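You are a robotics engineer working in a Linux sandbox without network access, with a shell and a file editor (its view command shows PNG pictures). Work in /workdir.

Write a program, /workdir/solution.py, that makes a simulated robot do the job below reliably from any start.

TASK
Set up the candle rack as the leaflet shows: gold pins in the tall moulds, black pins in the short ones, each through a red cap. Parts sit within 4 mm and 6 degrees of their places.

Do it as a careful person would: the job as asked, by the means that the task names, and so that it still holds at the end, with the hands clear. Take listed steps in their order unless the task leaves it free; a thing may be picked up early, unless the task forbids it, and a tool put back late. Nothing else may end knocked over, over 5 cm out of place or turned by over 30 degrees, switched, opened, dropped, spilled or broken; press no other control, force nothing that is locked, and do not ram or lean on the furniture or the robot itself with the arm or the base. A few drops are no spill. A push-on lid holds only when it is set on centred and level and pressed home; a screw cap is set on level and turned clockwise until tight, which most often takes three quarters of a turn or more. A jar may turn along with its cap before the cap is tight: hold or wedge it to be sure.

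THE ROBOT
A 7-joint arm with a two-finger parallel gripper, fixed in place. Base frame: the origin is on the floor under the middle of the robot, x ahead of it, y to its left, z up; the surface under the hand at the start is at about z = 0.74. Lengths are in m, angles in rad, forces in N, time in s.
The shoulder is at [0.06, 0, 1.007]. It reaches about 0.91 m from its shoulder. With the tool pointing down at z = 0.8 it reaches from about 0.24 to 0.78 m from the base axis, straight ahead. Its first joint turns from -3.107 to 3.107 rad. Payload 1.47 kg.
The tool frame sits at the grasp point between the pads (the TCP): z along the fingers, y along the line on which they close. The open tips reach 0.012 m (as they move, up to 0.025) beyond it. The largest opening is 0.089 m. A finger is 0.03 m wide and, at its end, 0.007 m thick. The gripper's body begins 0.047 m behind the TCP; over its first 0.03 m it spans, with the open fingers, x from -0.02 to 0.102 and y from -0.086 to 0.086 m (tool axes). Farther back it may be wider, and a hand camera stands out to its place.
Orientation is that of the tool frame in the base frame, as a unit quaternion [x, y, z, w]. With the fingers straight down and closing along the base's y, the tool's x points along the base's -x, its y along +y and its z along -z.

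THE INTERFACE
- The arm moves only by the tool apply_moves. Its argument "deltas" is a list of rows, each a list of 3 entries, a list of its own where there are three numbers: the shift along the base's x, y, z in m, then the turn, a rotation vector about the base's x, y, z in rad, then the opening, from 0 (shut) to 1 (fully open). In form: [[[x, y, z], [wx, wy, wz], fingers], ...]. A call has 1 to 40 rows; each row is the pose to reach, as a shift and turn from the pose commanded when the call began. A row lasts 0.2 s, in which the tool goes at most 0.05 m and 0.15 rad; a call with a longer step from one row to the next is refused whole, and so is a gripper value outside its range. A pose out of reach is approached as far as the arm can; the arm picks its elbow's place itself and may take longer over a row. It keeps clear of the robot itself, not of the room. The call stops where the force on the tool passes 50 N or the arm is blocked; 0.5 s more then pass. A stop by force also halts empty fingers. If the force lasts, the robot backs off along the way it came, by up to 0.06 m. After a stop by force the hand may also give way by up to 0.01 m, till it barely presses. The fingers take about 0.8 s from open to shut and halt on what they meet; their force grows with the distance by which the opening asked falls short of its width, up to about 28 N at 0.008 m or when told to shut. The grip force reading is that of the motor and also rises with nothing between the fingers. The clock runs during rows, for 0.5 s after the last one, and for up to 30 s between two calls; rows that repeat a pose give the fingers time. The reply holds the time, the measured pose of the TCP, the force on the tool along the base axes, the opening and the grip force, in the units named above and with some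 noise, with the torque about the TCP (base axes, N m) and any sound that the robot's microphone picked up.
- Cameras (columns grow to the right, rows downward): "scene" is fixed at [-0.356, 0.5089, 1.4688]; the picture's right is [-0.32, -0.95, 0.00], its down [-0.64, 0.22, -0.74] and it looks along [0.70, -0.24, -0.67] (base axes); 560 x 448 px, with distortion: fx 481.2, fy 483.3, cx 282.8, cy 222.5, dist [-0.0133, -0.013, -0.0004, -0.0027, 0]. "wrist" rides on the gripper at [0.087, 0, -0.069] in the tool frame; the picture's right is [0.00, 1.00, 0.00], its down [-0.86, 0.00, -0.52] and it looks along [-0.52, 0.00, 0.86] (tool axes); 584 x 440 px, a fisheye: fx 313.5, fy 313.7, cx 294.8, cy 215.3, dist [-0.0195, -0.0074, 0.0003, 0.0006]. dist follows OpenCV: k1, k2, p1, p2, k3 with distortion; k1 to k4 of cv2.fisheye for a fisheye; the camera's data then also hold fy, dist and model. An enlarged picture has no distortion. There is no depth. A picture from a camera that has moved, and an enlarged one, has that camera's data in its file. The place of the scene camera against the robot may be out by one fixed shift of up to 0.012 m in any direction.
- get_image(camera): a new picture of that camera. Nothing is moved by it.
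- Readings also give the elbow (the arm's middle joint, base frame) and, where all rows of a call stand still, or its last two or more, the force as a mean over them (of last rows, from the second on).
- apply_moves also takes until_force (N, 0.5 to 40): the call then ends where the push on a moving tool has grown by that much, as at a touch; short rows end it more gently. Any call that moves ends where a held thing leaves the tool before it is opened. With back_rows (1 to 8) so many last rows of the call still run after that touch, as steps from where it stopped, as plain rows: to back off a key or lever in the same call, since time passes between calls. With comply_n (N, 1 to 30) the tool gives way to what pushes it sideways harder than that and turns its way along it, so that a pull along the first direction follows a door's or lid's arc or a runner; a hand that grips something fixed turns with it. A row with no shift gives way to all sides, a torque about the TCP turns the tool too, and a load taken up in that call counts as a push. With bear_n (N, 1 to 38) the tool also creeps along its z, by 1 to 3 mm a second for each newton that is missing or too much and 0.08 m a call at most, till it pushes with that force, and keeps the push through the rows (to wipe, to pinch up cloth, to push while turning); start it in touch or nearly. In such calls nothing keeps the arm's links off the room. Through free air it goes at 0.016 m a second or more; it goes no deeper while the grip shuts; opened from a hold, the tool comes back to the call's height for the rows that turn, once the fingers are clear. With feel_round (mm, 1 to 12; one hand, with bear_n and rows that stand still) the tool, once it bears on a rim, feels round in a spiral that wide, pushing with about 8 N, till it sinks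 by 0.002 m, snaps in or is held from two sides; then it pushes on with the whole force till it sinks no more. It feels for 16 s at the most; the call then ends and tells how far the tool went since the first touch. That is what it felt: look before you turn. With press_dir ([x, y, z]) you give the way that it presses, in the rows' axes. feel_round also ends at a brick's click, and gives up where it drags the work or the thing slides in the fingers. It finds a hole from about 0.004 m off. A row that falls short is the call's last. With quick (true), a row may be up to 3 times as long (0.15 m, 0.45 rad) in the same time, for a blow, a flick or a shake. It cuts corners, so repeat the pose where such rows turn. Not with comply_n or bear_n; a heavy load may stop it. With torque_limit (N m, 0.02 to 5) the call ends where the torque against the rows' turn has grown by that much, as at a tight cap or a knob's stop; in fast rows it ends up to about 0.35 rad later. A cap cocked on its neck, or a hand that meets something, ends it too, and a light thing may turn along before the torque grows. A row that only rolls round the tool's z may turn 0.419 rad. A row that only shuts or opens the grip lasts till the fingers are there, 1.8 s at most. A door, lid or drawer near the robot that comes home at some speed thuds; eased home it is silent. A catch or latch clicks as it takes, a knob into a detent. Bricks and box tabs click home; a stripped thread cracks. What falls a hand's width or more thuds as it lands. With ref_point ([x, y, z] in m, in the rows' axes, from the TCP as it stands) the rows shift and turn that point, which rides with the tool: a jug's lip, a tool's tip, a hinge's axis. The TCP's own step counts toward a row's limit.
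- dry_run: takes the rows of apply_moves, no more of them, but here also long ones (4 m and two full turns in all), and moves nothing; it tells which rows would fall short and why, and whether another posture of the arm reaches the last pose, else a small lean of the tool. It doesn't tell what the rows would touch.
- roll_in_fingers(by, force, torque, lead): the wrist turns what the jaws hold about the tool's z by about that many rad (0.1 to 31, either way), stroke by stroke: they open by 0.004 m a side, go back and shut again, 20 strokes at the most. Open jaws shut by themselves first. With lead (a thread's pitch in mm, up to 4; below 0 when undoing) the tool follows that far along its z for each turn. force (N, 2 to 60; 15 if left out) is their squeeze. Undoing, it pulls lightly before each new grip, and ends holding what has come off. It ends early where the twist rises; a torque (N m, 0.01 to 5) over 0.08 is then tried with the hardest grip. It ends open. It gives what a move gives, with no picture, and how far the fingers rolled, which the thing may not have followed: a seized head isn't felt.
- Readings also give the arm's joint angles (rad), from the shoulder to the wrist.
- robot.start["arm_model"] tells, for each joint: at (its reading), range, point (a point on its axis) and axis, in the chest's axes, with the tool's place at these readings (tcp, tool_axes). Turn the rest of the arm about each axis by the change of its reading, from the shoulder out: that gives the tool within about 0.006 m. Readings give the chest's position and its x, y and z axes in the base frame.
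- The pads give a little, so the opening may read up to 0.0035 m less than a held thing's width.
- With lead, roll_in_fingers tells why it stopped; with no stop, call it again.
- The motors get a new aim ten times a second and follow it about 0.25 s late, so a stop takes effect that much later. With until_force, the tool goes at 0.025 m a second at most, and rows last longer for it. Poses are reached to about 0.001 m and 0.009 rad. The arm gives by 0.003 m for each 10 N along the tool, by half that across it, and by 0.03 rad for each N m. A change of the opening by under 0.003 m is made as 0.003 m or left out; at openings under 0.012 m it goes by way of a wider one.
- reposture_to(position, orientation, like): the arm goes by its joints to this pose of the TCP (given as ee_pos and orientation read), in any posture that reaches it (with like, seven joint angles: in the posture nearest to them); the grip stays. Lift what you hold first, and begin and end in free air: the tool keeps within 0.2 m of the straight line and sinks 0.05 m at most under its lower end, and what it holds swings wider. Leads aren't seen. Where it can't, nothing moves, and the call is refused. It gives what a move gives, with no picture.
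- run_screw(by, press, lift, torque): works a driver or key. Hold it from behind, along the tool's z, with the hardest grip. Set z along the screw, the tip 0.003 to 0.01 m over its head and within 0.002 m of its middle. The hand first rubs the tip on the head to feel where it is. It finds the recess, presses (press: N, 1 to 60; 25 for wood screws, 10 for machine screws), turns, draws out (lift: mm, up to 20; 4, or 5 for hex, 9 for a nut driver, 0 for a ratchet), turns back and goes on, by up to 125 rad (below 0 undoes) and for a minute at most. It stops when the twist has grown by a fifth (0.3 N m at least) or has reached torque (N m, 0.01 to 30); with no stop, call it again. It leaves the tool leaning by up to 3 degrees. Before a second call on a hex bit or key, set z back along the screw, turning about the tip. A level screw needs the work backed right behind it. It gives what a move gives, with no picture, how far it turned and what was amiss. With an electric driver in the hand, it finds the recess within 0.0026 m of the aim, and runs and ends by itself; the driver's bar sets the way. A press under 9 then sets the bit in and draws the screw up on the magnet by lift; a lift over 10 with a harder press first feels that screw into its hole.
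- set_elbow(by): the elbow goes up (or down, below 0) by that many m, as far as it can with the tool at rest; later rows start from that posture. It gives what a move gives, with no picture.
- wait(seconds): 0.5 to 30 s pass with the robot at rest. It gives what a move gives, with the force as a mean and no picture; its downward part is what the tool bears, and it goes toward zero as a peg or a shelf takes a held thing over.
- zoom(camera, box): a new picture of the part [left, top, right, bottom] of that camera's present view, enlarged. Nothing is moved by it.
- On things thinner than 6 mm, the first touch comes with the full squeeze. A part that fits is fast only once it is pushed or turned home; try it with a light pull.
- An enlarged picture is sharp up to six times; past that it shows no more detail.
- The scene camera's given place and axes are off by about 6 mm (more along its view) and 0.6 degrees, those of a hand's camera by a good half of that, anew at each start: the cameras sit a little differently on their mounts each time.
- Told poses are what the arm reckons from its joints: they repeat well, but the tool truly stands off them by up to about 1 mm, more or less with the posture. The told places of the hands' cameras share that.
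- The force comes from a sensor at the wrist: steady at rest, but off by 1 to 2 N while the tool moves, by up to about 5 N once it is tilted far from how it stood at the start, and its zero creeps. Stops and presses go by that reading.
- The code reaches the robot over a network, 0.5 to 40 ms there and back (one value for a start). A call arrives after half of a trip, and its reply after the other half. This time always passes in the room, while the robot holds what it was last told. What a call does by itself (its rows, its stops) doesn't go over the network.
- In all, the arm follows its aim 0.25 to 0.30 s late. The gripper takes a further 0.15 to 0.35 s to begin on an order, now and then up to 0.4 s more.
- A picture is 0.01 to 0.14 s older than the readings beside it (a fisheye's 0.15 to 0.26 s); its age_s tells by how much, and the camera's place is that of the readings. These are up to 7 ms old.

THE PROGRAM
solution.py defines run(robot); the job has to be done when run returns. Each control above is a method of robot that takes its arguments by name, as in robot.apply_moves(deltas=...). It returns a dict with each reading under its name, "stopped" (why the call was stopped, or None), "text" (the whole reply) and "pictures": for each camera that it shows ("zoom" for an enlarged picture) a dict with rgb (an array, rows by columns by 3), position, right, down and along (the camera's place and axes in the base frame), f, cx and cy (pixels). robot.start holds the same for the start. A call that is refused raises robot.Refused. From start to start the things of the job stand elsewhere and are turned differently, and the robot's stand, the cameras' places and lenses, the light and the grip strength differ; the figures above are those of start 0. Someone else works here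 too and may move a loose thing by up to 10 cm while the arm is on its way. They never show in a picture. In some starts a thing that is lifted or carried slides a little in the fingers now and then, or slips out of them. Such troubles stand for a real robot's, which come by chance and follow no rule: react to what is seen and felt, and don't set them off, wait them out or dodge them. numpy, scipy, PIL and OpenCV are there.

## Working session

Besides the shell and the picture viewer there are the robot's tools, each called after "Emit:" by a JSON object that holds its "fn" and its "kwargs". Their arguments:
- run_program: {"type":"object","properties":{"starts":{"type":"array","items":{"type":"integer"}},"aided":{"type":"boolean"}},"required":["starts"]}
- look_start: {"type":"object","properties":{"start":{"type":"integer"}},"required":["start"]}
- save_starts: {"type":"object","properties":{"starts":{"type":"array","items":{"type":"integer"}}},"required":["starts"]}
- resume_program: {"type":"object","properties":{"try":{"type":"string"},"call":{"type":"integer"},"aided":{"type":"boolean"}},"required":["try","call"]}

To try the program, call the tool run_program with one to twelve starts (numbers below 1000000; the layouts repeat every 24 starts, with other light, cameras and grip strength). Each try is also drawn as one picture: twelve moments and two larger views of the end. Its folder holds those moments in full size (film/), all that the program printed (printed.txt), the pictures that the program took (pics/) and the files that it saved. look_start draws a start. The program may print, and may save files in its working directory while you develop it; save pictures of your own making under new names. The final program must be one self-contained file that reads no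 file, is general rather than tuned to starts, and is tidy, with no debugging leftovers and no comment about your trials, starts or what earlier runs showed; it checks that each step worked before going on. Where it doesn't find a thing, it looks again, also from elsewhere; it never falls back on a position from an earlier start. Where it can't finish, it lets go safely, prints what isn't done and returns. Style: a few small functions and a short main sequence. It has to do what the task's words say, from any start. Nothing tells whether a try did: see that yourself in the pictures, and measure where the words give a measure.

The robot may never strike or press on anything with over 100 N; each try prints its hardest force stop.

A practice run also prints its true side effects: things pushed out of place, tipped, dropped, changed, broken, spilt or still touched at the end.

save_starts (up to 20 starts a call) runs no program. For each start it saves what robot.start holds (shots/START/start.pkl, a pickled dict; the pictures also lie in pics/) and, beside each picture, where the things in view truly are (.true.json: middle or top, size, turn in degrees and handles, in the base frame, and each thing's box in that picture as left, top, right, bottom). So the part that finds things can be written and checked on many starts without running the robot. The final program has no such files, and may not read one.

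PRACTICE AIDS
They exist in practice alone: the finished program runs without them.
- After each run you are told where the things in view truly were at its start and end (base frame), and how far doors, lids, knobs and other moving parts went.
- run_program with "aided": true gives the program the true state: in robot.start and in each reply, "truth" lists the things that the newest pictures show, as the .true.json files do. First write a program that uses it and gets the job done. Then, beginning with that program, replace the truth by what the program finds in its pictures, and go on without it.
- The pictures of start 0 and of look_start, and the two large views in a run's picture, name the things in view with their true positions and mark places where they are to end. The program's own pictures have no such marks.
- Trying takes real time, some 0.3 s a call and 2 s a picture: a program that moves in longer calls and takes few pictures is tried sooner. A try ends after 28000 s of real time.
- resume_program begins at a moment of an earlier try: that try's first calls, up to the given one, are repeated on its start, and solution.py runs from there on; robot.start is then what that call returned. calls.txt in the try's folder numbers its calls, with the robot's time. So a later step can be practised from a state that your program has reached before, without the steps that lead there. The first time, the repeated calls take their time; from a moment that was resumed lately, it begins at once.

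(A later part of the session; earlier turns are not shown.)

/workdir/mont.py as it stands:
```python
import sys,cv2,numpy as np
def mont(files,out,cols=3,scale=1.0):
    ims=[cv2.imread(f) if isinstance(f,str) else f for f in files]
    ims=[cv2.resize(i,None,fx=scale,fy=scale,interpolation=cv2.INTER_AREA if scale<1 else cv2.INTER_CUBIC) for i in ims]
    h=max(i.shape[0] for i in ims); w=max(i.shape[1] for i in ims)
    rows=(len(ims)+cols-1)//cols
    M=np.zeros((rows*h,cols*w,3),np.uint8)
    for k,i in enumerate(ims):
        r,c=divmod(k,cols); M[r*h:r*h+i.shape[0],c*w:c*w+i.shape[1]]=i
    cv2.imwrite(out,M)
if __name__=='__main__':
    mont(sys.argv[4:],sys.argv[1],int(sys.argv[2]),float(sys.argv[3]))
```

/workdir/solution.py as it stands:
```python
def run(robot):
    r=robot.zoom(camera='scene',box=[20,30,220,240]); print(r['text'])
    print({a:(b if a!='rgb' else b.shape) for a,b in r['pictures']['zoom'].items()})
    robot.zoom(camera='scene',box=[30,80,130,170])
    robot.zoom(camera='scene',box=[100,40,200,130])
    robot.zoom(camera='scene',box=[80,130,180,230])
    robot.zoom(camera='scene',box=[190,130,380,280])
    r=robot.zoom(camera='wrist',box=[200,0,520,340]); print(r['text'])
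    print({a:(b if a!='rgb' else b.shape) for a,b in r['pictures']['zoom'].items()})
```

View /workdir/m.png

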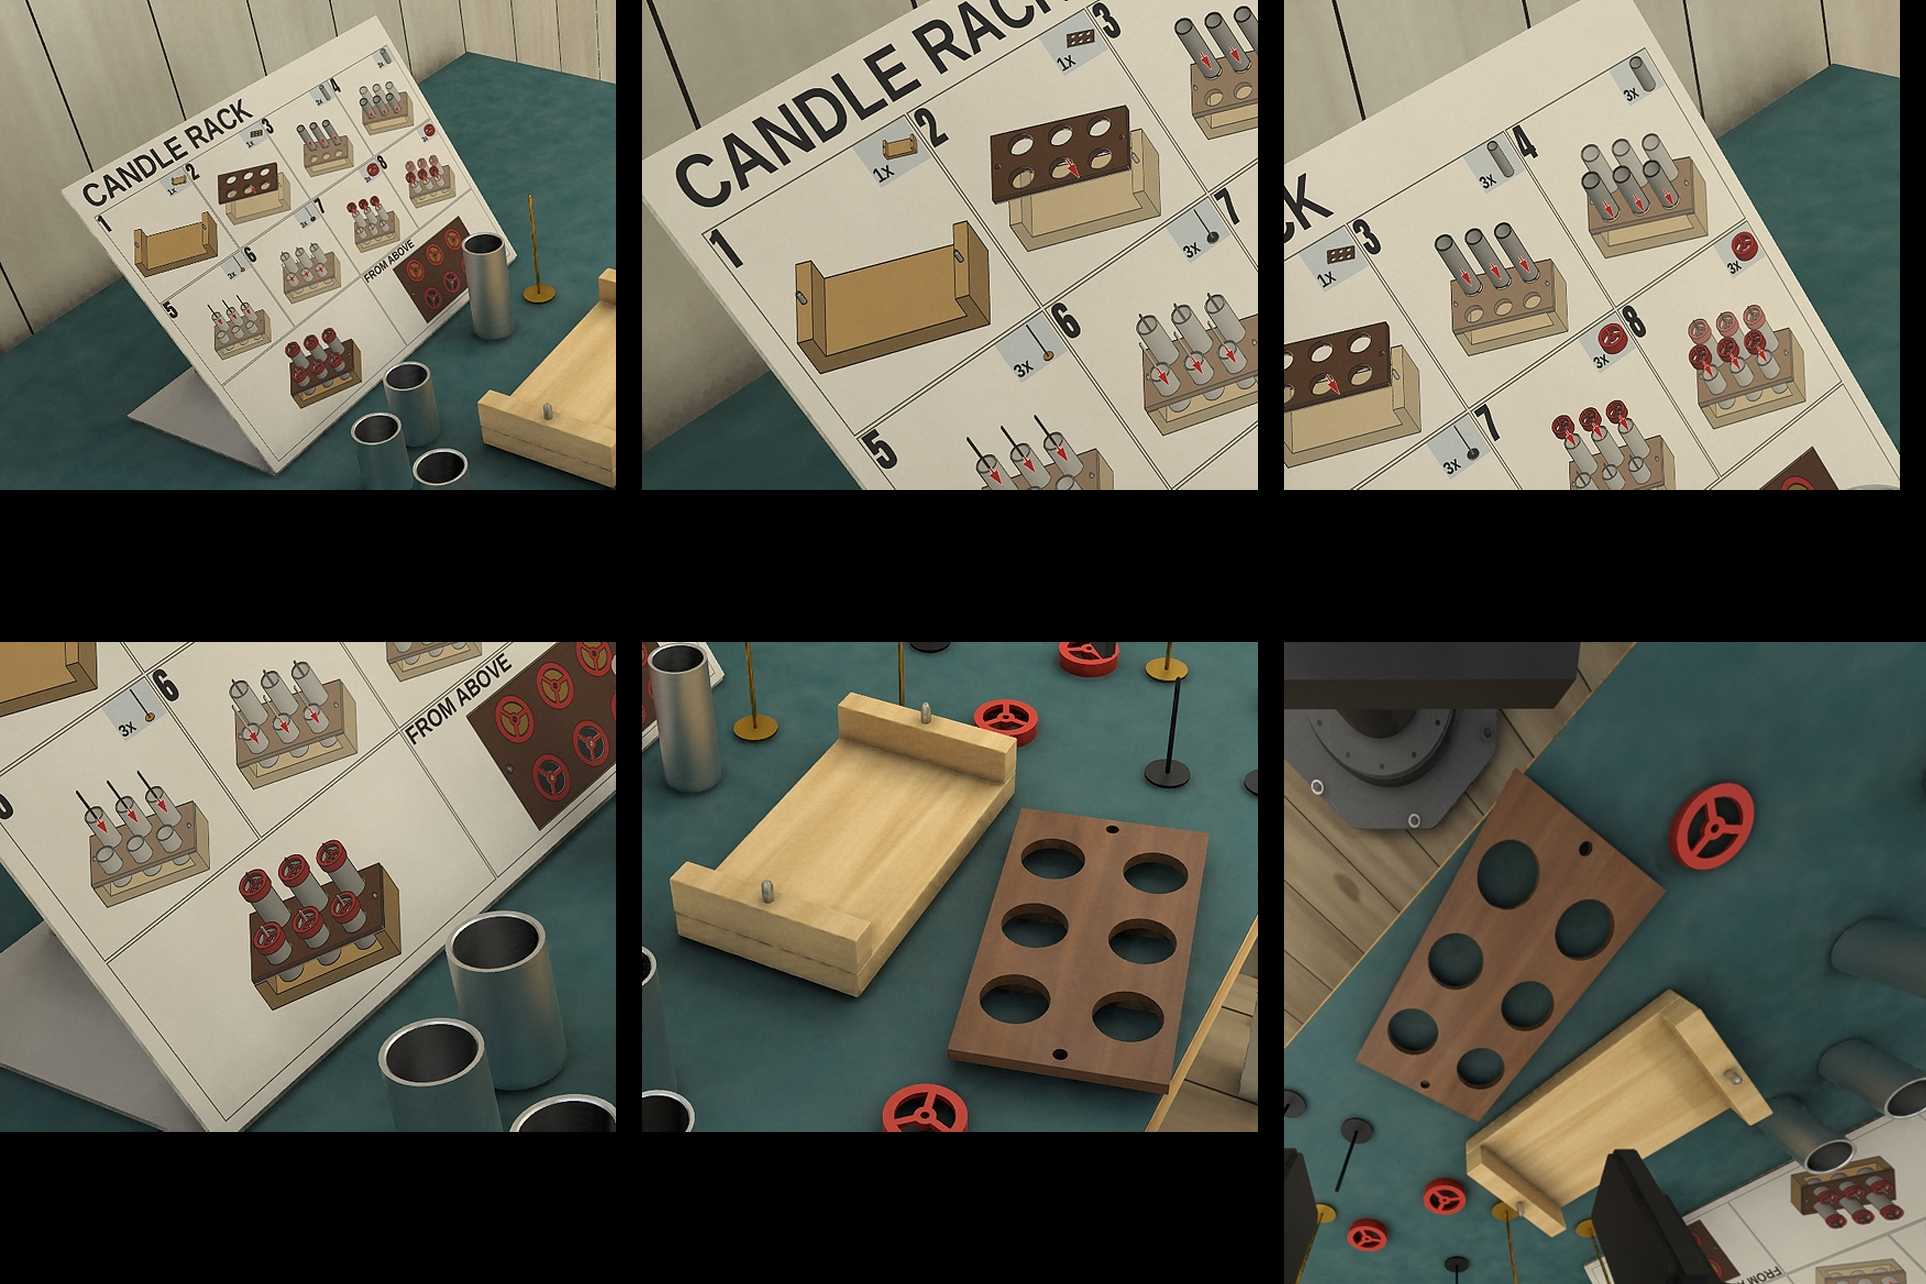

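View /workdir/runs/003_start0/film.png

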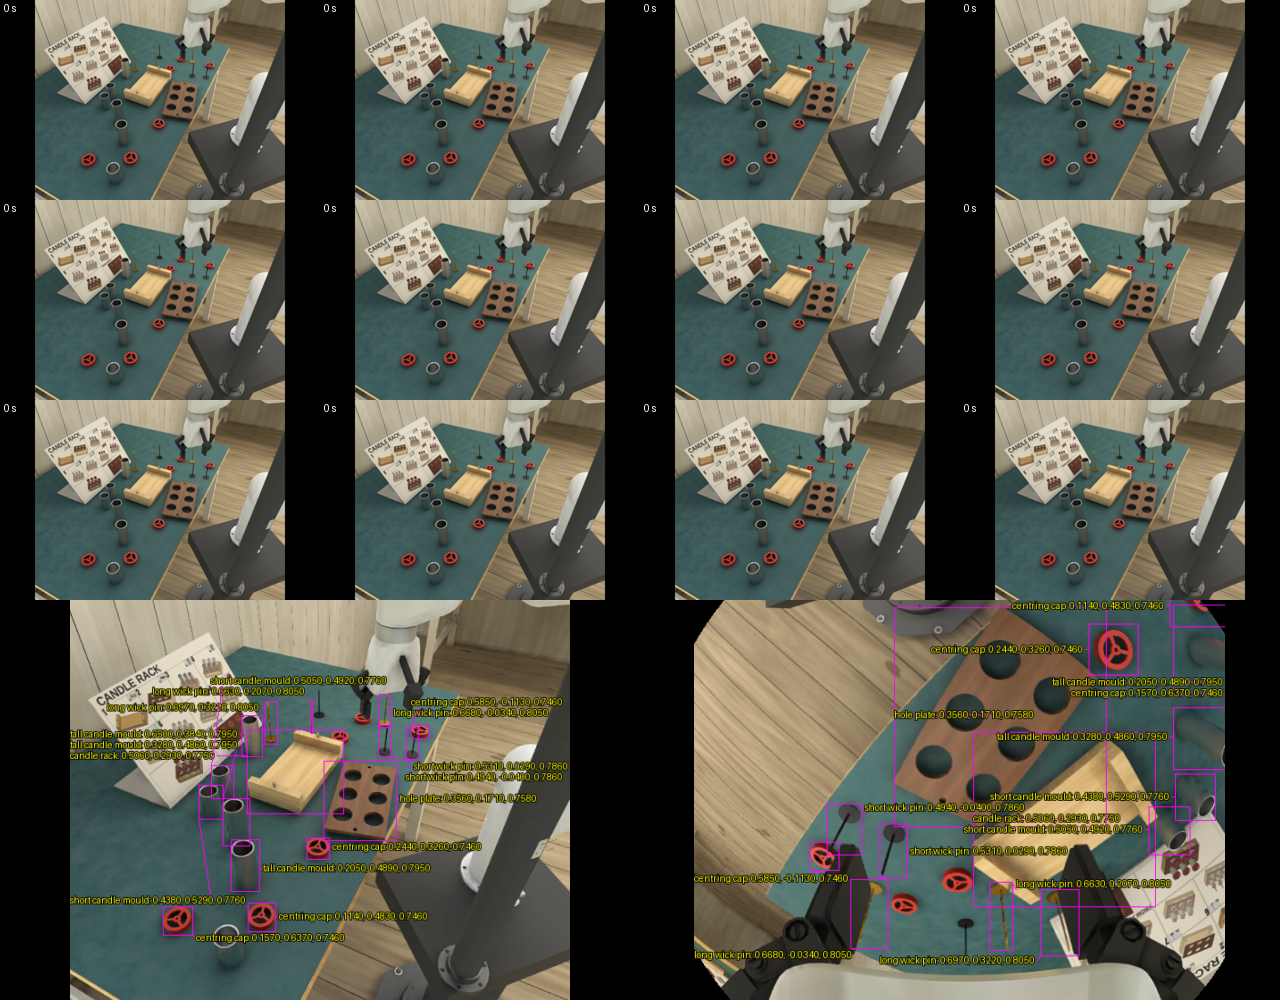

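```bash
cd /workdir; cat > lay.py <<'E'
import json,pickle,numpy as np,sys
for s in range(12):
    T={}
    for c in ['scene','wrist']:
        for t in json.load(open(f'shots/{s}/pics/000_{c}.true.json'))['things']:
            T[(t['name'],tuple(t['centre']))]=t
    st=pickle.load(open(f'shots/{s}/start.pkl','rb'))
    print('---',s,len(T),st['ee_pos'],st['orientation'],st['chest position'],st['pictures']['scene']['position'],st['joint angles'])
    w=st['pictures']['wrist']; print('   wrist',w['f'],w['cx'],w['cy'],w['dist'],w['rgb'].shape)
    for t in T.values():
        if t['name'] in('candle rack','hole plate'): print('  ',t['name'],t['centre'],t['size'],t['yaw'],t['foot_top_z'])
    r=[np.hypot(t['centre'][0]-0.06,t['centre'][1]) for t in T.values()]
    print('   radius',np.round([min(r),max(r)],3), set((t['name'],tuple(t['size'])) for t in T.values() if t['name'] not in('candle rack','hole plate')))
E
python3 lay.py; python3 mont.py m.png 3 1 shots/{0,1,2,3,4,5,6,7,8}/pics/000_wrist.png
```

```text
--- 0 16 [0.3427, 0.1386, 1.0105] [0.0, 1.0, 0.0, -0.001] [-0.0001, 0.0001, 1.0071] [-0.356   0.5089  1.4688] [1.033, -0.635, -0.457, 2.417, -0.274, 1.319, -2.416]
   wrist 313.5 294.8 215.3 [-0.0195 -0.0074  0.0003  0.0006] (440, 584, 3)
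   candle rack [0.506, 0.293, 0.775] [0.256, 0.144, 0.071] -45.0 [0.74, 0.811]
   hole plate [0.356, 0.171, 0.758] [0.256, 0.14, 0.009] -31.0 [0.754, 0.763]
   radius [0.342 0.714] {('centring cap', (0.052, 0.052, 0.013)), ('short candle mould', (0.044, 0.044, 0.072)), ('long wick pin', (0.036, 0.036, 0.13)), ('tall candle mould', (0.044, 0.044, 0.11)), ('short wick pin', (0.036, 0.036, 0.092))}
--- 1 16 [0.4615, 0.0352, 1.0045] [0.001, 1.0, 0.0, 0.0] [-0.0, 0.0, 1.007] [-0.2371  0.5991  1.5904] [1.552, -0.799, -1.108, 2.136, -0.702, 1.468, -2.452]
   wrist 313.5 294.8 215.3 [-0.0195 -0.0074  0.0003  0.0006] (440, 584, 3)
   candle rack [0.579, 0.32, 0.775] [0.256, 0.144, 0.071] 140.0 [0.74, 0.811]
   hole plate [0.379, 0.171, 0.758] [0.256, 0.14, 0.009] -44.0 [0.754, 0.763]
   radius [0.362 0.76 ] {('centring cap', (0.052, 0.052, 0.013)), ('short candle mould', (0.044, 0.044, 0.072)), ('long wick pin', (0.036, 0.036, 0.13)), ('tall candle mould', (0.044, 0.044, 0.11)), ('short wick pin', (0.036, 0.036, 0.092))}
--- 2 16 [0.3308, 0.3648, 1.0806] [0.0, 1.0, 0.0, 0.0] [0.0001, -0.0002, 1.0069] [ 0.4151 -0.3858  1.5658] [0.913, -0.084, 0.019, 1.808, 0.002, 1.417, -2.211]
   wrist 313.5 294.8 215.3 [-0.0195 -0.0074  0.0003  0.0006] (440, 584, 3)
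   candle rack [0.502, 0.353, 0.775] [0.256, 0.144, 0.071] -46.0 [0.74, 0.811]
   hole plate [0.358, 0.231, 0.758] [0.256, 0.14, 0.009] -52.0 [0.754, 0.763]
   radius [0.377 0.804] {('centring cap', (0.052, 0.052, 0.013)), ('short candle mould', (0.044, 0.044, 0.072)), ('long wick pin', (0.036, 0.036, 0.13)), ('tall candle mould', (0.044, 0.044, 0.11)), ('short wick pin', (0.036, 0.036, 0.092))}
--- 3 16 [0.3648, 0.2847, 1.0886] [0.0, 1.0, 0.0, 0.0] [0.0002, -0.0, 1.007] [-0.069   0.7599  1.4997] [0.723, -0.206, 0.024, 1.911, 0.005, 1.436, -2.395]
   wrist 313.5 294.8 215.3 [-0.0195 -0.0074  0.0003  0.0006] (440, 584, 3)
   candle rack [0.471, 0.018, 0.775] [0.256, 0.144, 0.071] -99.0 [0.74, 0.811]
   hole plate [0.279, 0.072, 0.758] [0.256, 0.14, 0.009] -85.0 [0.754, 0.763]
   radius [0.231 0.645] {('centring cap', (0.052, 0.052, 0.013)), ('short candle mould', (0.044, 0.044, 0.072)), ('long wick pin', (0.036, 0.036, 0.13)), ('tall candle mould', (0.044, 0.044, 0.11)), ('short wick pin', (0.036, 0.036, 0.092))}
--- 4 16 [0.3762, -0.1093, 1.0763] [0.0, 1.0, 0.0, 0.0] [-0.0, 0.0001, 1.007] [-0.0229  0.8337  1.3943] [-1.614, -0.883, 0.799, 2.142, 0.592, 1.682, 2.18]
   wrist 313.5 294.8 215.3 [-0.0195 -0.0074  0.0003  0.0006] (440, 584, 3)
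   candle rack [0.56, 0.045, 0.775] [0.256, 0.144, 0.071] -93.0 [0.74, 0.811]
   hole plate [0.379, 0.075, 0.758] [0.256, 0.14, 0.009] -92.0 [0.754, 0.763]
   radius [0.293 0.718] {('centring cap', (0.052, 0.052, 0.013)), ('short candle mould', (0.044, 0.044, 0.072)), ('long wick pin', (0.036, 0.036, 0.13)), ('tall candle mould', (0.044, 0.044, 0.11)), ('short wick pin', (0.036, 0.036, 0.092))}
--- 5 16 [0.3447, -0.3835, 1.033] [0.001, 1.0, -0.002, 0.001] [-0.0001, 0.0, 1.007] [0.2436 0.3438 1.6404] [-0.934, -0.009, 0.003, 1.862, -0.002, 1.285, 2.213]
   wrist 313.5 294.8 215.3 [-0.0195 -0.0074  0.0003  0.0006] (440, 584, 3)
   candle rack [0.555, -0.221, 0.775] [0.256, 0.144, 0.071] -119.0 [0.74, 0.811]
   hole plate [0.333, -0.208, 0.758] [0.256, 0.14, 0.009] -92.0 [0.754, 0.763]
   radius [0.248 0.779] {('centring cap', (0.052, 0.052, 0.013)), ('short candle mould', (0.044, 0.044, 0.072)), ('long wick pin', (0.036, 0.036, 0.13)), ('tall candle mould', (0.044, 0.044, 0.11)), ('short wick pin', (0.036, 0.036, 0.092))}
--- 6 16 [0.4226, -0.1884, 1.0305] [0.0, 1.0, 0.0, 0.0] [0.0, -0.0001, 1.0068] [0.2583 0.8692 1.5   ] [-0.77, -0.244, 0.26, 2.105, 0.065, 1.272, 2.606]
   wrist 313.5 294.8 215.3 [-0.0195 -0.0074  0.0003  0.0006] (440, 584, 3)
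   candle rack [0.51, 0.018, 0.775] [0.256, 0.144, 0.071] -90.0 [0.74, 0.811]
   hole plate [0.311, 0.005, 0.758] [0.256, 0.14, 0.009] -90.0 [0.754, 0.763]
   radius [0.251 0.664] {('centring cap', (0.052, 0.052, 0.013)), ('short candle mould', (0.044, 0.044, 0.072)), ('long wick pin', (0.036, 0.036, 0.13)), ('tall candle mould', (0.044, 0.044, 0.11)), ('short wick pin', (0.036, 0.036, 0.092))}
--- 7 16 [0.3885, 0.0496, 1.1] [0.002, 1.0, -0.001, 0.0] [-0.0, -0.0001, 1.007] [-0.015   0.51    1.6404] [1.356, -0.806, -0.749, 2.08, -0.518, 1.695, -2.423]
   wrist 313.5 294.8 215.3 [-0.0195 -0.0074  0.0003  0.0006] (440, 584, 3)
   candle rack [0.581, 0.012, 0.775] [0.256, 0.144, 0.071] 88.0 [0.74, 0.811]
   hole plate [0.381, -0.04, 0.758] [0.256, 0.14, 0.009] -90.0 [0.754, 0.763]
   radius [0.323 0.692] {('centring cap', (0.052, 0.052, 0.013)), ('short candle mould', (0.044, 0.044, 0.072)), ('long wick pin', (0.036, 0.036, 0.13)), ('tall candle mould', (0.044, 0.044, 0.11)), ('short wick pin', (0.036, 0.036, 0.092))}
--- 8 16 [0.1892, 0.3863, 1.0835] [0.002, 1.0, -0.001, 0.0] [-0.0002, 0.0002, 1.0071] [ 0.5753 -0.6517  1.8299] [1.241, -0.239, 0.007, 1.958, 0.0, 1.426, -1.892]
   wrist 313.5 294.8 215.3 [-0.0195 -0.0074  0.0003  0.0006] (440, 584, 3)
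   candle rack [0.506, 0.293, 0.775] [0.256, 0.144, 0.071] -45.0 [0.74, 0.811]
   hole plate [0.429, 0.144, 0.758] [0.256, 0.14, 0.009] -44.0 [0.754, 0.763]
   radius [0.357 0.716] {('centring cap', (0.052, 0.052, 0.013)), ('short candle mould', (0.044, 0.044, 0.072)), ('long wick pin', (0.036, 0.036, 0.13)), ('tall candle mould', (0.044, 0.044, 0.11)), ('short wick pin', (0.036, 0.036, 0.092))}
--- 9 16 [0.4536, -0.2062, 1.0525] [-0.002, 1.0, 0.0, 0.0] [-0.0, -0.0001, 1.0071] [-0.0449 -1.1266  1.6897] [-0.637, -0.12, 0.145, 1.925, 0.017, 1.335, 2.642]
   wrist 313.5 294.8 215.3 [-0.0195 -0.0074  0.0003  0.0006] (440, 584, 3)
   candle rack [0.456, -0.139, 0.775] [0.256, 0.144, 0.071] -92.0 [0.74, 0.811]
   hole plate [0.279, -0.086, 0.758] [0.256, 0.14, 0.009] -94.0 [0.754, 0.763]
   radius [0.235 0.662] {('centring cap', (0.052, 0.052, 0.013)), ('short candle mould', (0.044, 0.044, 0.072)), ('long wick pin', (0.036, 0.036, 0.13)), ('tall candle mould', (0.044, 0.044, 0.11)), ('short wick pin', (0.036, 0.036, 0.092))}
--- 10 16 [0.4415, 0.0783, 1.0015] [0.0, 1.0, 0.0, -0.001] [0.0, 0.0, 1.0068] [-0.2565  0.5273  1.5277] [1.543, -0.731, -1.047, 2.196, -0.627, 1.407, -2.391]
   wrist 313.5 294.8 215.3 [-0.0195 -0.0074  0.0003  0.0006] (440, 584, 3)
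   candle rack [0.515, 0.334, 0.775] [0.256, 0.144, 0.071] -46.0 [0.74, 0.811]
   hole plate [0.383, 0.194, 0.758] [0.256, 0.14, 0.009] -36.0 [0.754, 0.763]
   radius [0.304 0.779] {('centring cap', (0.052, 0.052, 0.013)), ('short candle mould', (0.044, 0.044, 0.072)), ('long wick pin', (0.036, 0.036, 0.13)), ('tall candle mould', (0.044, 0.044, 0.11)), ('short wick pin', (0.036, 0.036, 0.092))}
--- 11 16 [0.1437, 0.3546, 1.0937] [0.001, 1.0, 0.0, 0.0] [-0.0, 0.0001, 1.0071] [ 0.3944 -0.4652  1.6043] [1.335, -0.38, 0.003, 2.054, 0.002, 1.468, -1.803]
   wrist 313.5 294.8 215.3 [-0.0195 -0.0074  0.0003  0.0006] (440, 584, 3)
   candle rack [0.503, 0.361, 0.775] [0.256, 0.144, 0.071] -62.0 [0.74, 0.811]
   hole plate [0.317, 0.238, 0.758] [0.256, 0.14, 0.009] -47.0 [0.754, 0.763]
   radius [0.35  0.663] {('centring cap', (0.052, 0.052, 0.013)), ('short candle mould', (0.044, 0.044, 0.072)), ('long wick pin', (0.036, 0.036, 0.13)), ('tall candle mould', (0.044, 0.044, 0.11)), ('short wick pin', (0.036, 0.036, 0.092))}
```

View /workdir/m.png

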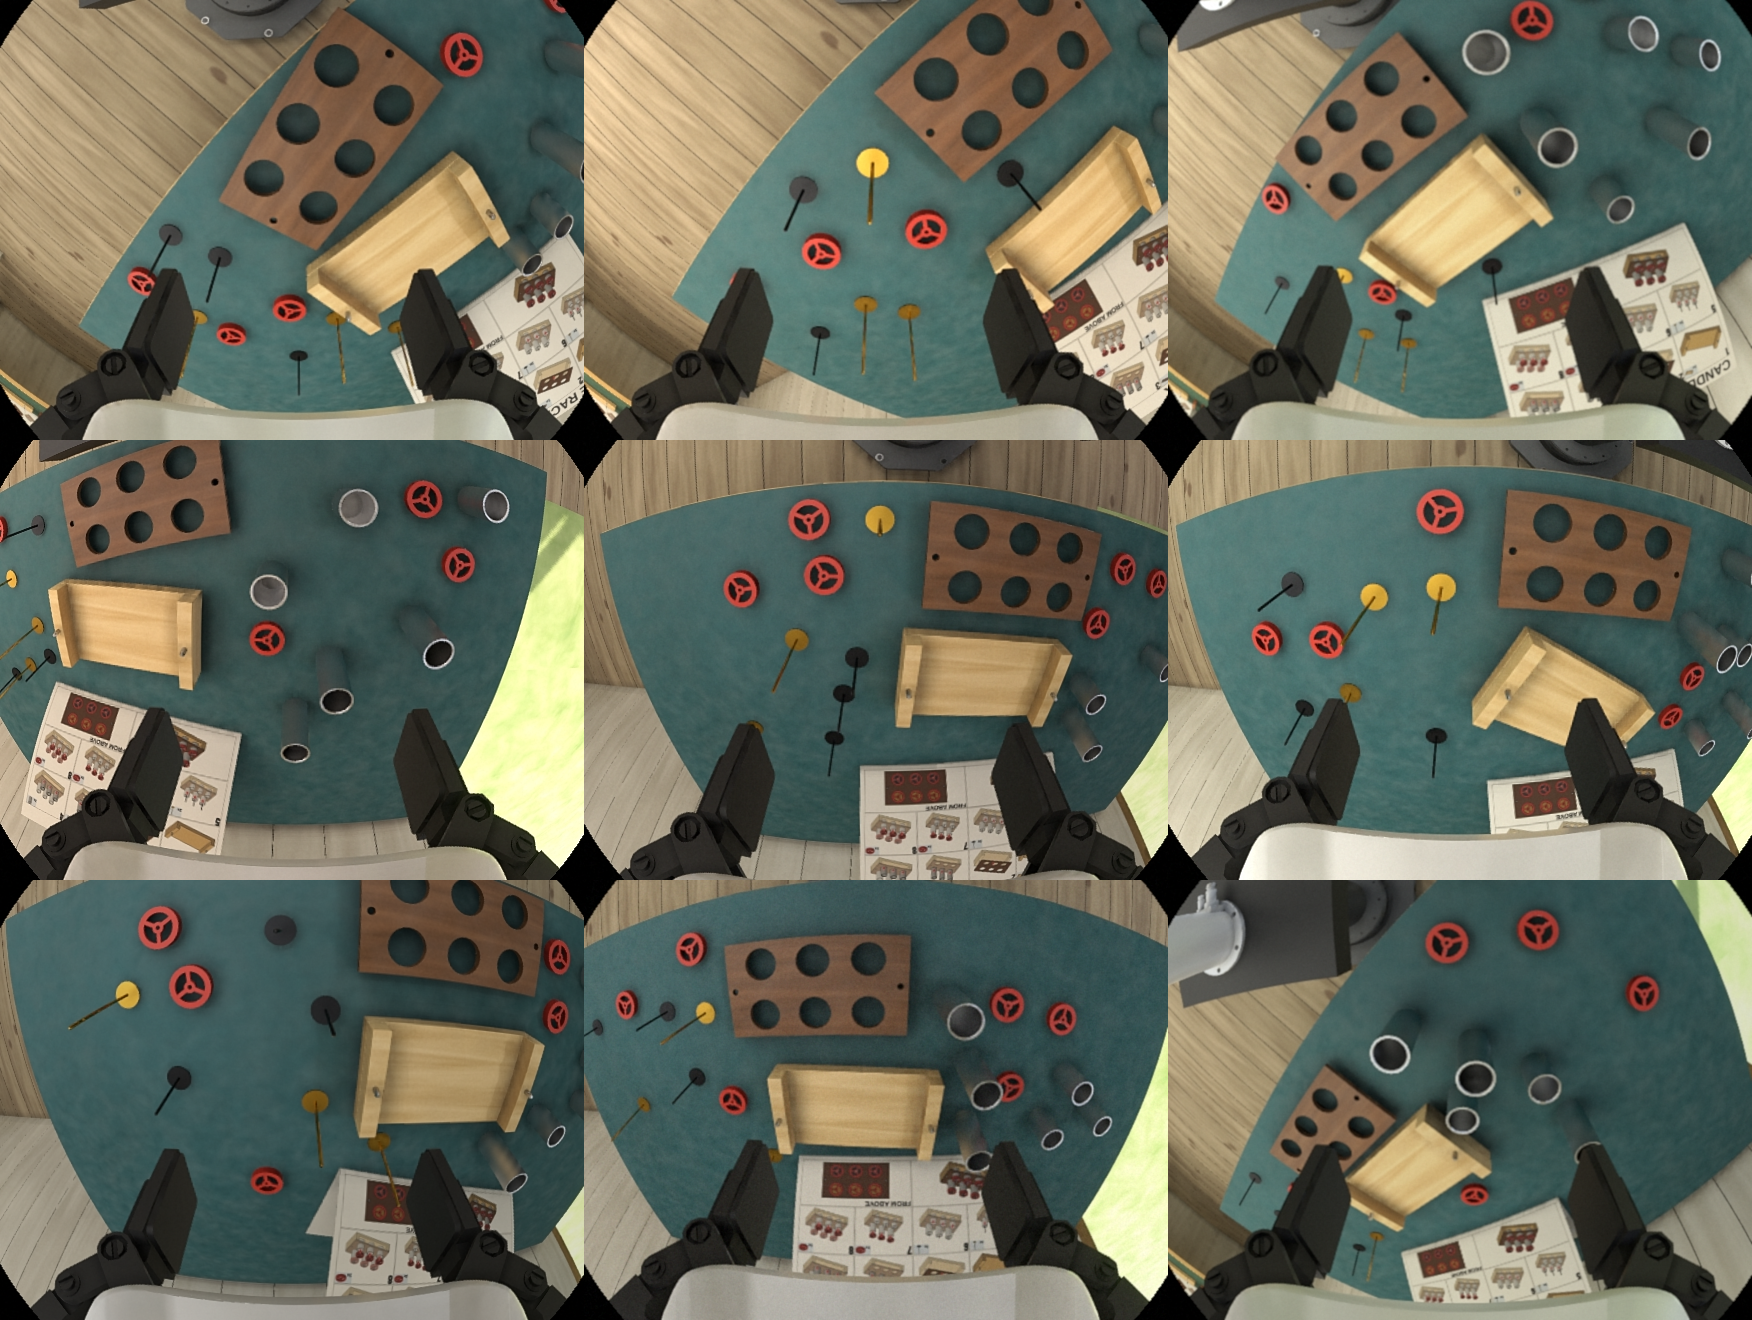

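```bash
cd /workdir; cat > probelib.py <<'E'
import numpy as np, time
from scipy.spatial.transform import Rotation as Rot
def tool(yaw,tilt=0.0):
    # yaw: heading of camera's view; tilt: fingers lean toward heading
    R0=np.array([[-1,0,0],[0,1,0],[0,0,-1.]])
    return Rot.from_euler('z',yaw).as_matrix()@Rot.from_euler('y',-tilt).as_matrix()@R0
class Arm:
    def __init__(s,robot):
        s.r=robot; s.last=robot.start; s.g=1.0
    @property
    def p(s): return np.array(s.last['ee_pos'])
    @property
    def R(s): return Rot.from_quat(s.last['orientation']).as_matrix()
    def go(s,p=None,R=None,g=None,step=0.04,hold=1,verbose=True,**kw):
        p=s.p if p is None else np.array(p,float); R=s.R if R is None else R
        if g is not None: s.g=g
        d=p-s.p; w=Rot.from_matrix(R@s.R.T).as_rotvec()
        n=max(1,int(np.ceil(max(np.linalg.norm(d)/step,np.linalg.norm(w)/0.14))))
        n=min(n,40-hold)
        rows=[[list(d*k/n),list(w*k/n),s.g] for k in range(1,n+1)]
        rows+= [rows[-1]]*hold
        t=time.time()
        s.last=s.r.apply_moves(deltas=rows,**kw)
        if verbose:
            print('go',np.round(p,4),'err',np.round((s.p-p)*1000,2),np.round(Rot.from_matrix(s.R@R.T).as_rotvec(),4),'t',s.last['t'],'F',s.last['force'],'w',s.last['width'],s.last['finger_force'],s.last['stopped'],list(s.last.get('pictures',{})),round(time.time()-t,2))
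        return s.last
    def cam(s):
        R=s.R; C=s.p+R@np.array([0.087,0,-0.069])
        return C,R@np.array([0,1,0.]),R@np.array([-0.857,0,-0.5153]),R@np.array([-0.5153,0,0.857])
    def px(s,P):
        C,r,d,a=s.cam(); v=np.array(P)-C; x,y,z=v@r,v@d,v@a
        th=np.arctan2(np.hypot(x,y),z); k=th*(1-0.0195*th**2-0.0074*th**4)/max(np.hypot(x,y),1e-9)
        return 294.8+313.5*x*k,215.3+313.7*y*k
    def zoom(s,P,half):
        u,v=s.px(P); box=[int(max(0,u-half)),int(max(0,v-half)),int(min(584,u+half)),int(min(440,v+half))]
        t=time.time()
        z=s.r.zoom(camera='wrist',box=box); pic=z['pictures']['zoom']
        print('zoom',box,z['text'],{a:(b if a!='rgb' else b.shape) for a,b in pic.items()},round(time.time()-t,2))
        return pic
    def view(s,P,yaw,dist,tilt=0.0):
        R=tool(yaw,tilt); C=np.array(P)-dist*(R@np.array([-0.5153,0,0.857]))
        return s.go(C-R@np.array([0.087,0,-0.069]),R)
E
cat probelib.py > solution.py; cat >> solution.py <<'E'
def run(robot):
    a=Arm(robot)
    print(robot.start.keys())
    r=a.view([0.356,0.171,0.763],np.radians(45),0.3); print(r['text']); print(r.keys())
    a.go(a.p+[0.001,0,0]);a.go(a.p+[0.0,0.0005,0])
    robot.get_image(camera='wrist')
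    a.zoom([0.356,0.171,0.763],150)
    a.view([0.506,0.293,0.78],np.radians(45),0.3)
    a.zoom([0.506,0.293,0.78],150)
    a.view([0.506,0.293,0.78],np.radians(45),0.3,np.radians(-31))
    a.zoom([0.506,0.293,0.78],150)
    a.view([0.356,0.171,0.763],np.radians(45),0.3,np.radians(-31))
    a.zoom([0.356,0.171,0.763],150)
    a.view([0.244,0.326,0.75],np.radians(60),0.3)
    a.view([0.244,0.326,0.75],np.radians(60),0.2)
    a.zoom([0.244,0.326,0.75],50)
    a.view([0.244,0.326,0.75],np.radians(60),0.2,np.radians(-31))
    a.zoom([0.244,0.326,0.75],50)
    a.go(a.p+[0,0,0.12])
    a.view([0.205,0.489,0.85],np.radians(70),0.2,np.radians(-31))
    a.zoom([0.205,0.489,0.85],50)
    a.view([0.205,0.489,0.85],np.radians(70),0.2)
    a.zoom([0.205,0.489,0.82],80)
    a.view([0.438,0.529,0.812],np.radians(60),0.25,np.radians(-20))
    a.zoom([0.438,0.529,0.812],50)
    a.go(a.p+[0,0,0.05])
    a.view([0.531,0.029,0.80],np.radians(0),0.25,np.radians(20))
    a.zoom([0.531,0.029,0.79],70)
    a.view([0.668,-0.034,0.82],np.radians(0),0.25,np.radians(20))
    a.zoom([0.668,-0.034,0.81],90)
    a.zoom([0.668,-0.034,0.87],45)
    a.zoom([0.585,-0.113,0.746],45)
    a.view([0.75,0.55,0.92],np.radians(45),0.45,np.radians(30))
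    robot.get_image(camera='wrist')
    a.zoom([0.75,0.55,0.92],150)
E
```

```text
(no output)
```

Emit:
{"fn": "run_program", "kwargs": {"starts": [0]}}

```text
start 0: the program ran to its end; ended at 26 s after 33 calls; force stops 0; side effects: none; picture: runs/004_start0/film.png
truly, at the start (base frame, m): candle rack middle [0.506, 0.293, 0.775], turned -45.0 degrees; hole plate middle [0.356, 0.171, 0.758], turned -31.0 degrees; tall candle mould middle [0.205, 0.489, 0.795], turned -135.0 degrees; long wick pin middle [0.663, 0.207, 0.805], turned -157.0 degrees; centring cap middle [0.114, 0.483, 0.746], turned -147.0 degrees; tall candle mould middle [0.65, 0.384, 0.795], turned -141.0 degrees; long wick pin middle [0.697, 0.322, 0.805], turned 81.0 degrees; centring cap middle [0.157, 0.637, 0.746], turned -41.0 degrees; tall candle mould middle [0.328, 0.486, 0.795], turned -162.0 degrees; long wick pin middle [0.668, -0.034, 0.805], turned -139.0 degrees; centring cap middle [0.244, 0.326, 0.746], turned -32.0 degrees; short candle mould middle [0.505, 0.492, 0.776], turned -160.0 degrees; short wick pin middle [0.531, 0.029, 0.786], turned -147.0 degrees; centring cap middle [0.585, -0.113, 0.746], turned 111.0 degrees; short candle mould middle [0.438, 0.529, 0.776], turned -65.0 degrees; short wick pin middle [0.494, -0.04, 0.786], turned -10.0 degrees
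truly, at the end (base frame, m): candle rack middle [0.506, 0.293, 0.775], turned -45.0 degrees; hole plate middle [0.356, 0.171, 0.758], turned -31.0 degrees; tall candle mould middle [0.205, 0.489, 0.795], turned -135.0 degrees; long wick pin middle [0.663, 0.207, 0.805], turned -157.0 degrees; centring cap middle [0.114, 0.483, 0.746], turned -147.0 degrees; tall candle mould middle [0.65, 0.384, 0.795], turned -141.0 degrees; long wick pin middle [0.697, 0.322, 0.805], turned 81.0 degrees; centring cap middle [0.157, 0.637, 0.746], turned -41.0 degrees; tall candle mould middle [0.328, 0.486, 0.795], turned -162.0 degrees; long wick pin middle [0.668, -0.034, 0.805], turned -139.0 degrees; centring cap middle [0.244, 0.326, 0.746], turned -32.0 degrees; short candle mould middle [0.505, 0.492, 0.776], turned -160.0 degrees; short wick pin middle [0.531, 0.029, 0.786], turned -147.0 degrees; centring cap middle [0.585, -0.113, 0.746], turned 111.0 degrees; short candle mould middle [0.438, 0.529, 0.776], turned -65.0 degrees; short wick pin middle [0.494, -0.04, 0.786], turned -10.0 degrees
33 times; it has an f, cx and cy of its own {'position': array([0.2179, 0.3415, 1.054 ]), 'right': array([-0.8866,  0.4624,  0.0121]), 'down': array([0.451 , 0.8585, 0.2439]), 'along': array([ 0.1024,  0.2218, -0.9697]), 'f': 1044.9, 'cx': 725.2, 'cy': -460.9, 'age_s': 0.259, 'rgb': (584, 584, 3)} 0.85
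go [0.2454 0.3971 1.0135] err [-0.2  0.2  0.3] [ 0.003  -0.0005  0.0016] t 18.5 F [-0.2, 0.2, -0.3] w 0.0888 0.0 None [] 0.39
go [0.442  0.029  0.9222] err [-0.22  0.4   0.01] [-0.0027  0.0033  0.0036] t 21.5 F [0.2, 0.0, 0.1] w 0.0888 0.1 None [] 0.97
zoom [224, 136, 364, 276] 4.00 times; it has an f, cx and cy of its own {'position': array([0.3371, 0.0294, 0.9569]), 'right': array([-0.0028,  1.    , -0.0011]), 'down': array([0.6317, 0.0026, 0.7753]), 'along': array([ 0.7753,  0.0014, -0.6317]), 'f': 1254.4, 'cx': 295.1, 'cy': 331.9, 'age_s': 0.253, 'rgb': (584, 584, 3)} 0.74
go [ 0.579  -0.034   0.9422] err [ 0.38 -0.2  -1.29] [ 0.0046 -0.0026 -0.0032] t 23.1 F [0.5, -0.3, 0.1] w 0.0888 0.0 None [] 0.6
zoom [204, 116, 384, 296] 3.03 times; it has an f, cx and cy of its own {'position': array([ 0.4745, -0.0335,  0.9754]), 'right': array([0.0041, 1.    , 0.0063]), 'down': array([ 0.6259, -0.0075,  0.7798]), 'along': array([ 7.799e-01,  7.000e-04, -6.259e-01]), 'f': 950.6, 'cx': 294.5, 'cy': 323.9, 'age_s': 0.256, 'rgb': (584, 584, 3)} 0.91
zoom [250, 226, 340, 316] 6.17 times; it has an f, cx and cy of its own {'position': array([ 0.4745, -0.0336,  0.9754]), 'right': array([0.0043, 1.    , 0.0062]), 'down': array([ 0.6257, -0.0076,  0.78  ]), 'along': array([ 7.801e-01,  6.000e-04, -6.257e-01]), 'f': 1933.6, 'cx': 290.5, 'cy': -65.8, 'age_s': 0.229, 'rgb': (584, 584, 3)} 0.6
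zoom [152, 37, 242, 127] 4.47 times; it has an f, cx and cy of its own {'position': array([ 0.4744, -0.0336,  0.9754]), 'right': array([0.0044, 1.    , 0.0062]), 'down': array([ 0.6256, -0.0076,  0.7801]), 'along': array([ 7.802e-01,  5.000e-04, -6.256e-01]), 'f': 1402.5, 'cx': 813.1, 'cy': 994.2, 'age_s': 0.259, 'rgb': (584, 584, 3)} 0.57
go [0.5493 0.3493 1.1218] err [-0.52 -0.22  0.82] [-0.0024 -0.0051 -0.0004] t 26.4 F [0.6, 0.0, 0.2] w 0.0888 0.1 None [] 0.86
zoom [145, 64, 445, 364] 1.61 times; it has an f, cx and cy of its own {'position': array([0.4714, 0.2723, 1.1378]), 'right': array([-0.7075,  0.7067, -0.0038]), 'down': array([0.3376, 0.3427, 0.8768]), 'along': array([ 0.6209,  0.619 , -0.481 ]), 'f': 505.9, 'cx': 291.4, 'cy': 294.8, 'age_s': 0.244, 'rgb': (584, 584, 3)} 0.59
```

```bash
cd /workdir; cut -c1-260 runs/004_start0/printed.txt | head -50; ls runs/004_start0/pics/*.png; python3 mont.py m.png 3 1 $(ls runs/004_start0/pics/*zoom*.png | head -9);  python3 mont.py m2.png 3 1 $(ls runs/004_start0/pics/*zoom*.png | tail -n +10)
```

```text
dict_keys(['stopped', 'text', 't', 'ee_pos', 'orientation', 'force', 'wrist_torque', 'width', 'finger_force', 'joint angles', 'elbow', 'chest position', 'chest axes', 'pictures', 'arm_model'])
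go [0.3082 0.1232 0.9511] err [0.09 0.09 0.1 ] [-0.0008  0.0018  0.0005] t 2.0 F [-0.3, -0.1, 0.1] w 0.0888 0.0 None [] 0.6
t: 2.0
ee_pos: [0.3083, 0.1233, 0.9512]
orientation: [-0.383, 0.924, 0.0, -0.001]
force: [-0.3, -0.1, 0.1]
wrist_torque: [0.02, -0.04, 0.01]
width: 0.0888
finger_force: 0.0
joint angles: [1.251, -0.869, -0.658, 2.642, -0.506, 1.292, -2.986]
elbow: [0.0291, -0.1972, 1.228]
joints allow a turn about the tool's z of: [6.283, -0.873]
chest position: [-0.0001, 0.0001, 1.0071]
chest axes: [[1.0, 0.0, 0.0], [0.0, 1.0, 0.0], [0.0, 0.0, 1.0]]
dict_keys(['stopped', 'text', 't', 'ee_pos', 'orientation', 'force', 'wrist_torque', 'width', 'finger_force', 'joint angles', 'elbow', "joints allow a turn about the tool's z of", 'chest position', 'chest axes', 'pictures'])
go [0.3093 0.1233 0.9512] err [-0.1 -0.2  0.1] [-0.      0.     -0.0018] t 3.0 F [-0.3, -0.2, 0.3] w 0.0888 0.0 None [] 0.29
go [0.3092 0.1236 0.9513] err [0.2 0.6 0.3] [ 0.0008 -0.0018  0.    ] t 3.9 F [0.0, 0.0, 0.1] w 0.0888 0.0 None [] 0.28
zoom [145, 63, 445, 363] 1.61 times; it has an f, cx and cy of its own {'position': array([0.2481, 0.0636, 1.0201]), 'right': array([-0.7061,  0.7081,  0.0022]), 'down': array([0.607 , 0.6036, 0.517 ]), 'along': array([ 0.3647,  0.3664, -0.856 ]), 'f': 505.1, 
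go [0.4582 0.2452 0.9681] err [ 0.19 -0.91 -0.3 ] [-0.0008  0.0018 -0.0014] t 5.8 F [0.2, -0.3, -0.3] w 0.0888 0.0 None [] 0.54
zoom [145, 66, 445, 366] 1.61 times; it has an f, cx and cy of its own {'position': array([0.3973, 0.1836, 1.0365]), 'right': array([-0.7057,  0.7086,  0.0018]), 'down': array([0.6078, 0.6041, 0.5153]), 'along': array([ 0.3641,  0.3648, -0.857 ]), 'f': 506.3, 
go [0.5335 0.3205 0.976 ] err [-24.74 -24.24  -2.04] [ 0.1327 -0.1248  0.0013] t 7.0 F [-1.3, 0.9, -0.1] w 0.0888 0.0 None [] 0.49
zoom [143, 64, 443, 364] 1.61 times; it has an f, cx and cy of its own {'position': array([0.4693, 0.2564, 1.0681]), 'right': array([-0.7072,  0.707 ,  0.0074]), 'down': array([0.6962, 0.6945, 0.1814]), 'along': array([ 0.123 ,  0.1334, -0.9834]), 'f': 505.6, 
go [0.3835 0.1985 0.959 ] err [ 0.66 -1.04 -0.34] [-0.0061 -0.0001 -0.    ] t 8.6 F [-0.5, 0.0, -0.1] w 0.0888 0.0 None [] 0.56
zoom [146, 66, 446, 366] 1.61 times; it has an f, cx and cy of its own {'position': array([0.3569, 0.1713, 1.0624]), 'right': array([-0.7075,  0.7068, -0.0022]), 'down': array([ 0.7067,  0.7075, -0.0042]), 'along': array([-0.0013, -0.0046, -1.    ]), 'f': 506.
go [0.2102 0.2675 0.9381] err [-0.7   0.13 -0.5 ] [ 0.001  -0.0017  0.    ] t 10.4 F [-0.1, 0.0, 0.2] w 0.0888 0.1 None [] 0.63
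go [0.236  0.3121 0.8524] err [ 0.13 -0.29  0.  ] [0. 0. 0.] t 11.8 F [0.1, 0.1, 0.1] w 0.0888 0.1 None [] 0.48
zoom [245, 165, 345, 265] 5.74 times; it has an f, cx and cy of its own {'position': array([0.193 , 0.237 , 0.9211]), 'right': array([-0.8657,  0.5006,  0.0021]), 'down': array([0.4294, 0.7404, 0.5171]), 'along': array([ 0.2572,  0.4485, -0.8559]), 'f': 1798.0
go [0.2635 0.3598 0.846 ] err [-3.69 -6.55  0.65] [ 0.0631 -0.0359  0.0014] t 13.2 F [-0.5, 0.0, -0.3] w 0.0888 0.0 None [] 0.49
zoom [244, 166, 344, 266] 5.73 times; it has an f, cx and cy of its own {'position': array([0.237 , 0.3138, 0.9469]), 'right': array([-0.8664,  0.4993,  0.0014]), 'down': array([0.498 , 0.8639, 0.0749]), 'along': array([ 0.0362,  0.0656, -0.9972]), 'f': 1795.6
go [0.2598 0.3532 0.9667] err [-0.1  0.6  0.7] [ 0.0022 -0.0038 -0.0005] t 14.6 F [0.0, 0.2, 0.2] w 0.0888 0.1 None [] 0.42
go [0.2183 0.5256 0.946 ] err [  41.27 -167.82   21.05] [ 0.0672 -0.0319 -0.1728] t 15.5 F [-0.7, 0.3, -0.3] w 0.0888 0.1 None [] 0.3
zoom [378, 303, 478, 403] 3.57 times; it has an f, cx and cy of its own {'position': array([0.2366, 0.3181, 1.0669]), 'right': array([-8.663e-01,  4.994e-01,  1.000e-04]), 'down': array([0.4979, 0.8638, 0.0779]), 'along': array([ 0.0388,  0.0675, -0.997 ]), 'f
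go [0.1995 0.4739 0.9524] err [ 41.69 -78.01  10.3 ] [-0.2726  0.1303 -0.1205] t 16.5 F [-0.7, 0.2, -0.1] w 0.0888 0.0 None [] 0.33
zoom [298, 215, 458, 375] 2.91 times; it has an f, cx and cy of its own {'position': array([0.214 , 0.3406, 1.0535]), 'right': array([-0.8901,  0.4557,  0.0121]), 'down': array([0.4449, 0.8627, 0.24  ]), 'along': array([ 0.0989,  0.219 , -0.9707]), 'f': 913.5,
go [0.4432 0.538  0.9628] err [-197.79 -140.89    0.7 ] [ 0.0512 -0.0159  0.0422] t 17.3 F [0.2, 0.4, -0.1] w 0.0888 0.0 None [] 0.29
zoom [146, 344, 246, 440] 3.33 times; it has an f, cx and cy of its own {'position': array([0.2179, 0.3415, 1.054 ]), 'right': array([-0.8866,  0.4624,  0.0121]), 'down': array([0.451 , 0.8585, 0.2439]), 'along': array([ 0.1024,  0.2218, -0.9697]), 'f': 1044.9
go [0.2454 0.3971 1.0135] err [-0.2  0.2  0.3] [ 0.003  -0.0005  0.0016] t 18.5 F [-0.2, 0.2, -0.3] w 0.0888 0.0 None [] 0.39
go [0.442  0.029  0.9222] err [-0.22  0.4   0.01] [-0.0027  0.0033  0.0036] t 21.5 F [0.2, 0.0, 0.1] w 0.0888 0.1 None [] 0.97
zoom [224, 136, 364, 276] 4.00 times; it has an f, cx and cy of its own {'position': array([0.3371, 0.0294, 0.9569]), 'right': array([-0.0028,  1.    , -0.0011]), 'down': array([0.6317, 0.0026, 0.7753]), 'along': array([ 0.7753,  0.0014, -0.6317]), 'f': 1254.4
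go [ 0.579  -0.034   0.9422] err [ 0.38 -0.2  -1.29] [ 0.0046 -0.0026 -0.0032] t 23.1 F [0.5, -0.3, 0.1] w 0.0888 0.0 None [] 0.6
zoom [204, 116, 384, 296] 3.03 times; it has an f, cx and cy of its own {'position': array([ 0.4745, -0.0335,  0.9754]), 'right': array([0.0041, 1.    , 0.0063]), 'down': array([ 0.6259, -0.0075,  0.7798]), 'along': array([ 7.799e-01,  7.000e-04, -6.259e-01]),
zoom [250, 226, 340, 316] 6.17 times; it has an f, cx and cy of its own {'position': array([ 0.4745, -0.0336,  0.9754]), 'right': array([0.0043, 1.    , 0.0062]), 'down': array([ 0.6257, -0.0076,  0.78  ]), 'along': array([ 7.801e-01,  6.000e-04, -6.257e-01]),
zoom [152, 37, 242, 127] 4.47 times; it has an f, cx and cy of its own {'position': array([ 0.4744, -0.0336,  0.9754]), 'right': array([0.0044, 1.    , 0.0062]), 'down': array([ 0.6256, -0.0076,  0.7801]), 'along': array([ 7.802e-01,  5.000e-04, -6.256e-01]), 
go [0.5493 0.3493 1.1218] err [-0.52 -0.22  0.82] [-0.0024 -0.0051 -0.0004] t 26.4 F [0.6, 0.0, 0.2] w 0.0888 0.1 None [] 0.86
zoom [145, 64, 445, 364] 1.61 times; it has an f, cx and cy of its own {'position': array([0.4714, 0.2723, 1.1378]), 'right': array([-0.7075,  0.7067, -0.0038]), 'down': array([0.3376, 0.3427, 0.8768]), 'along': array([ 0.6209,  0.619 , -0.481 ]), 'f': 505.9, 
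runs/004_start0/pics/000_scene.png
runs/004_start0/pics/000_wrist.png
runs/004_start0/pics/004_wrist.png
runs/004_start0/pics/005_zoom.png
runs/004_start0/pics/008_zoom.png
runs/004_start0/pics/010_zoom.png
runs/004_start0/pics/012_zoom.png
runs/004_start0/pics/016_zoom.png
runs/004_start0/pics/018_zoom.png
runs/004_start0/pics/021_zoom.png
runs/004_start0/pics/023_zoom.png
runs/004_start0/pics/026_zoom.png
runs/004_start0/pics/029_zoom.png
runs/004_start0/pics/032_zoom.png
runs/004_start0/pics/033_zoom.png
runs/004_start0/pics/034_zoom.png
runs/004_start0/pics/036_wrist.png
runs/004_start0/pics/037_zoom.png
```

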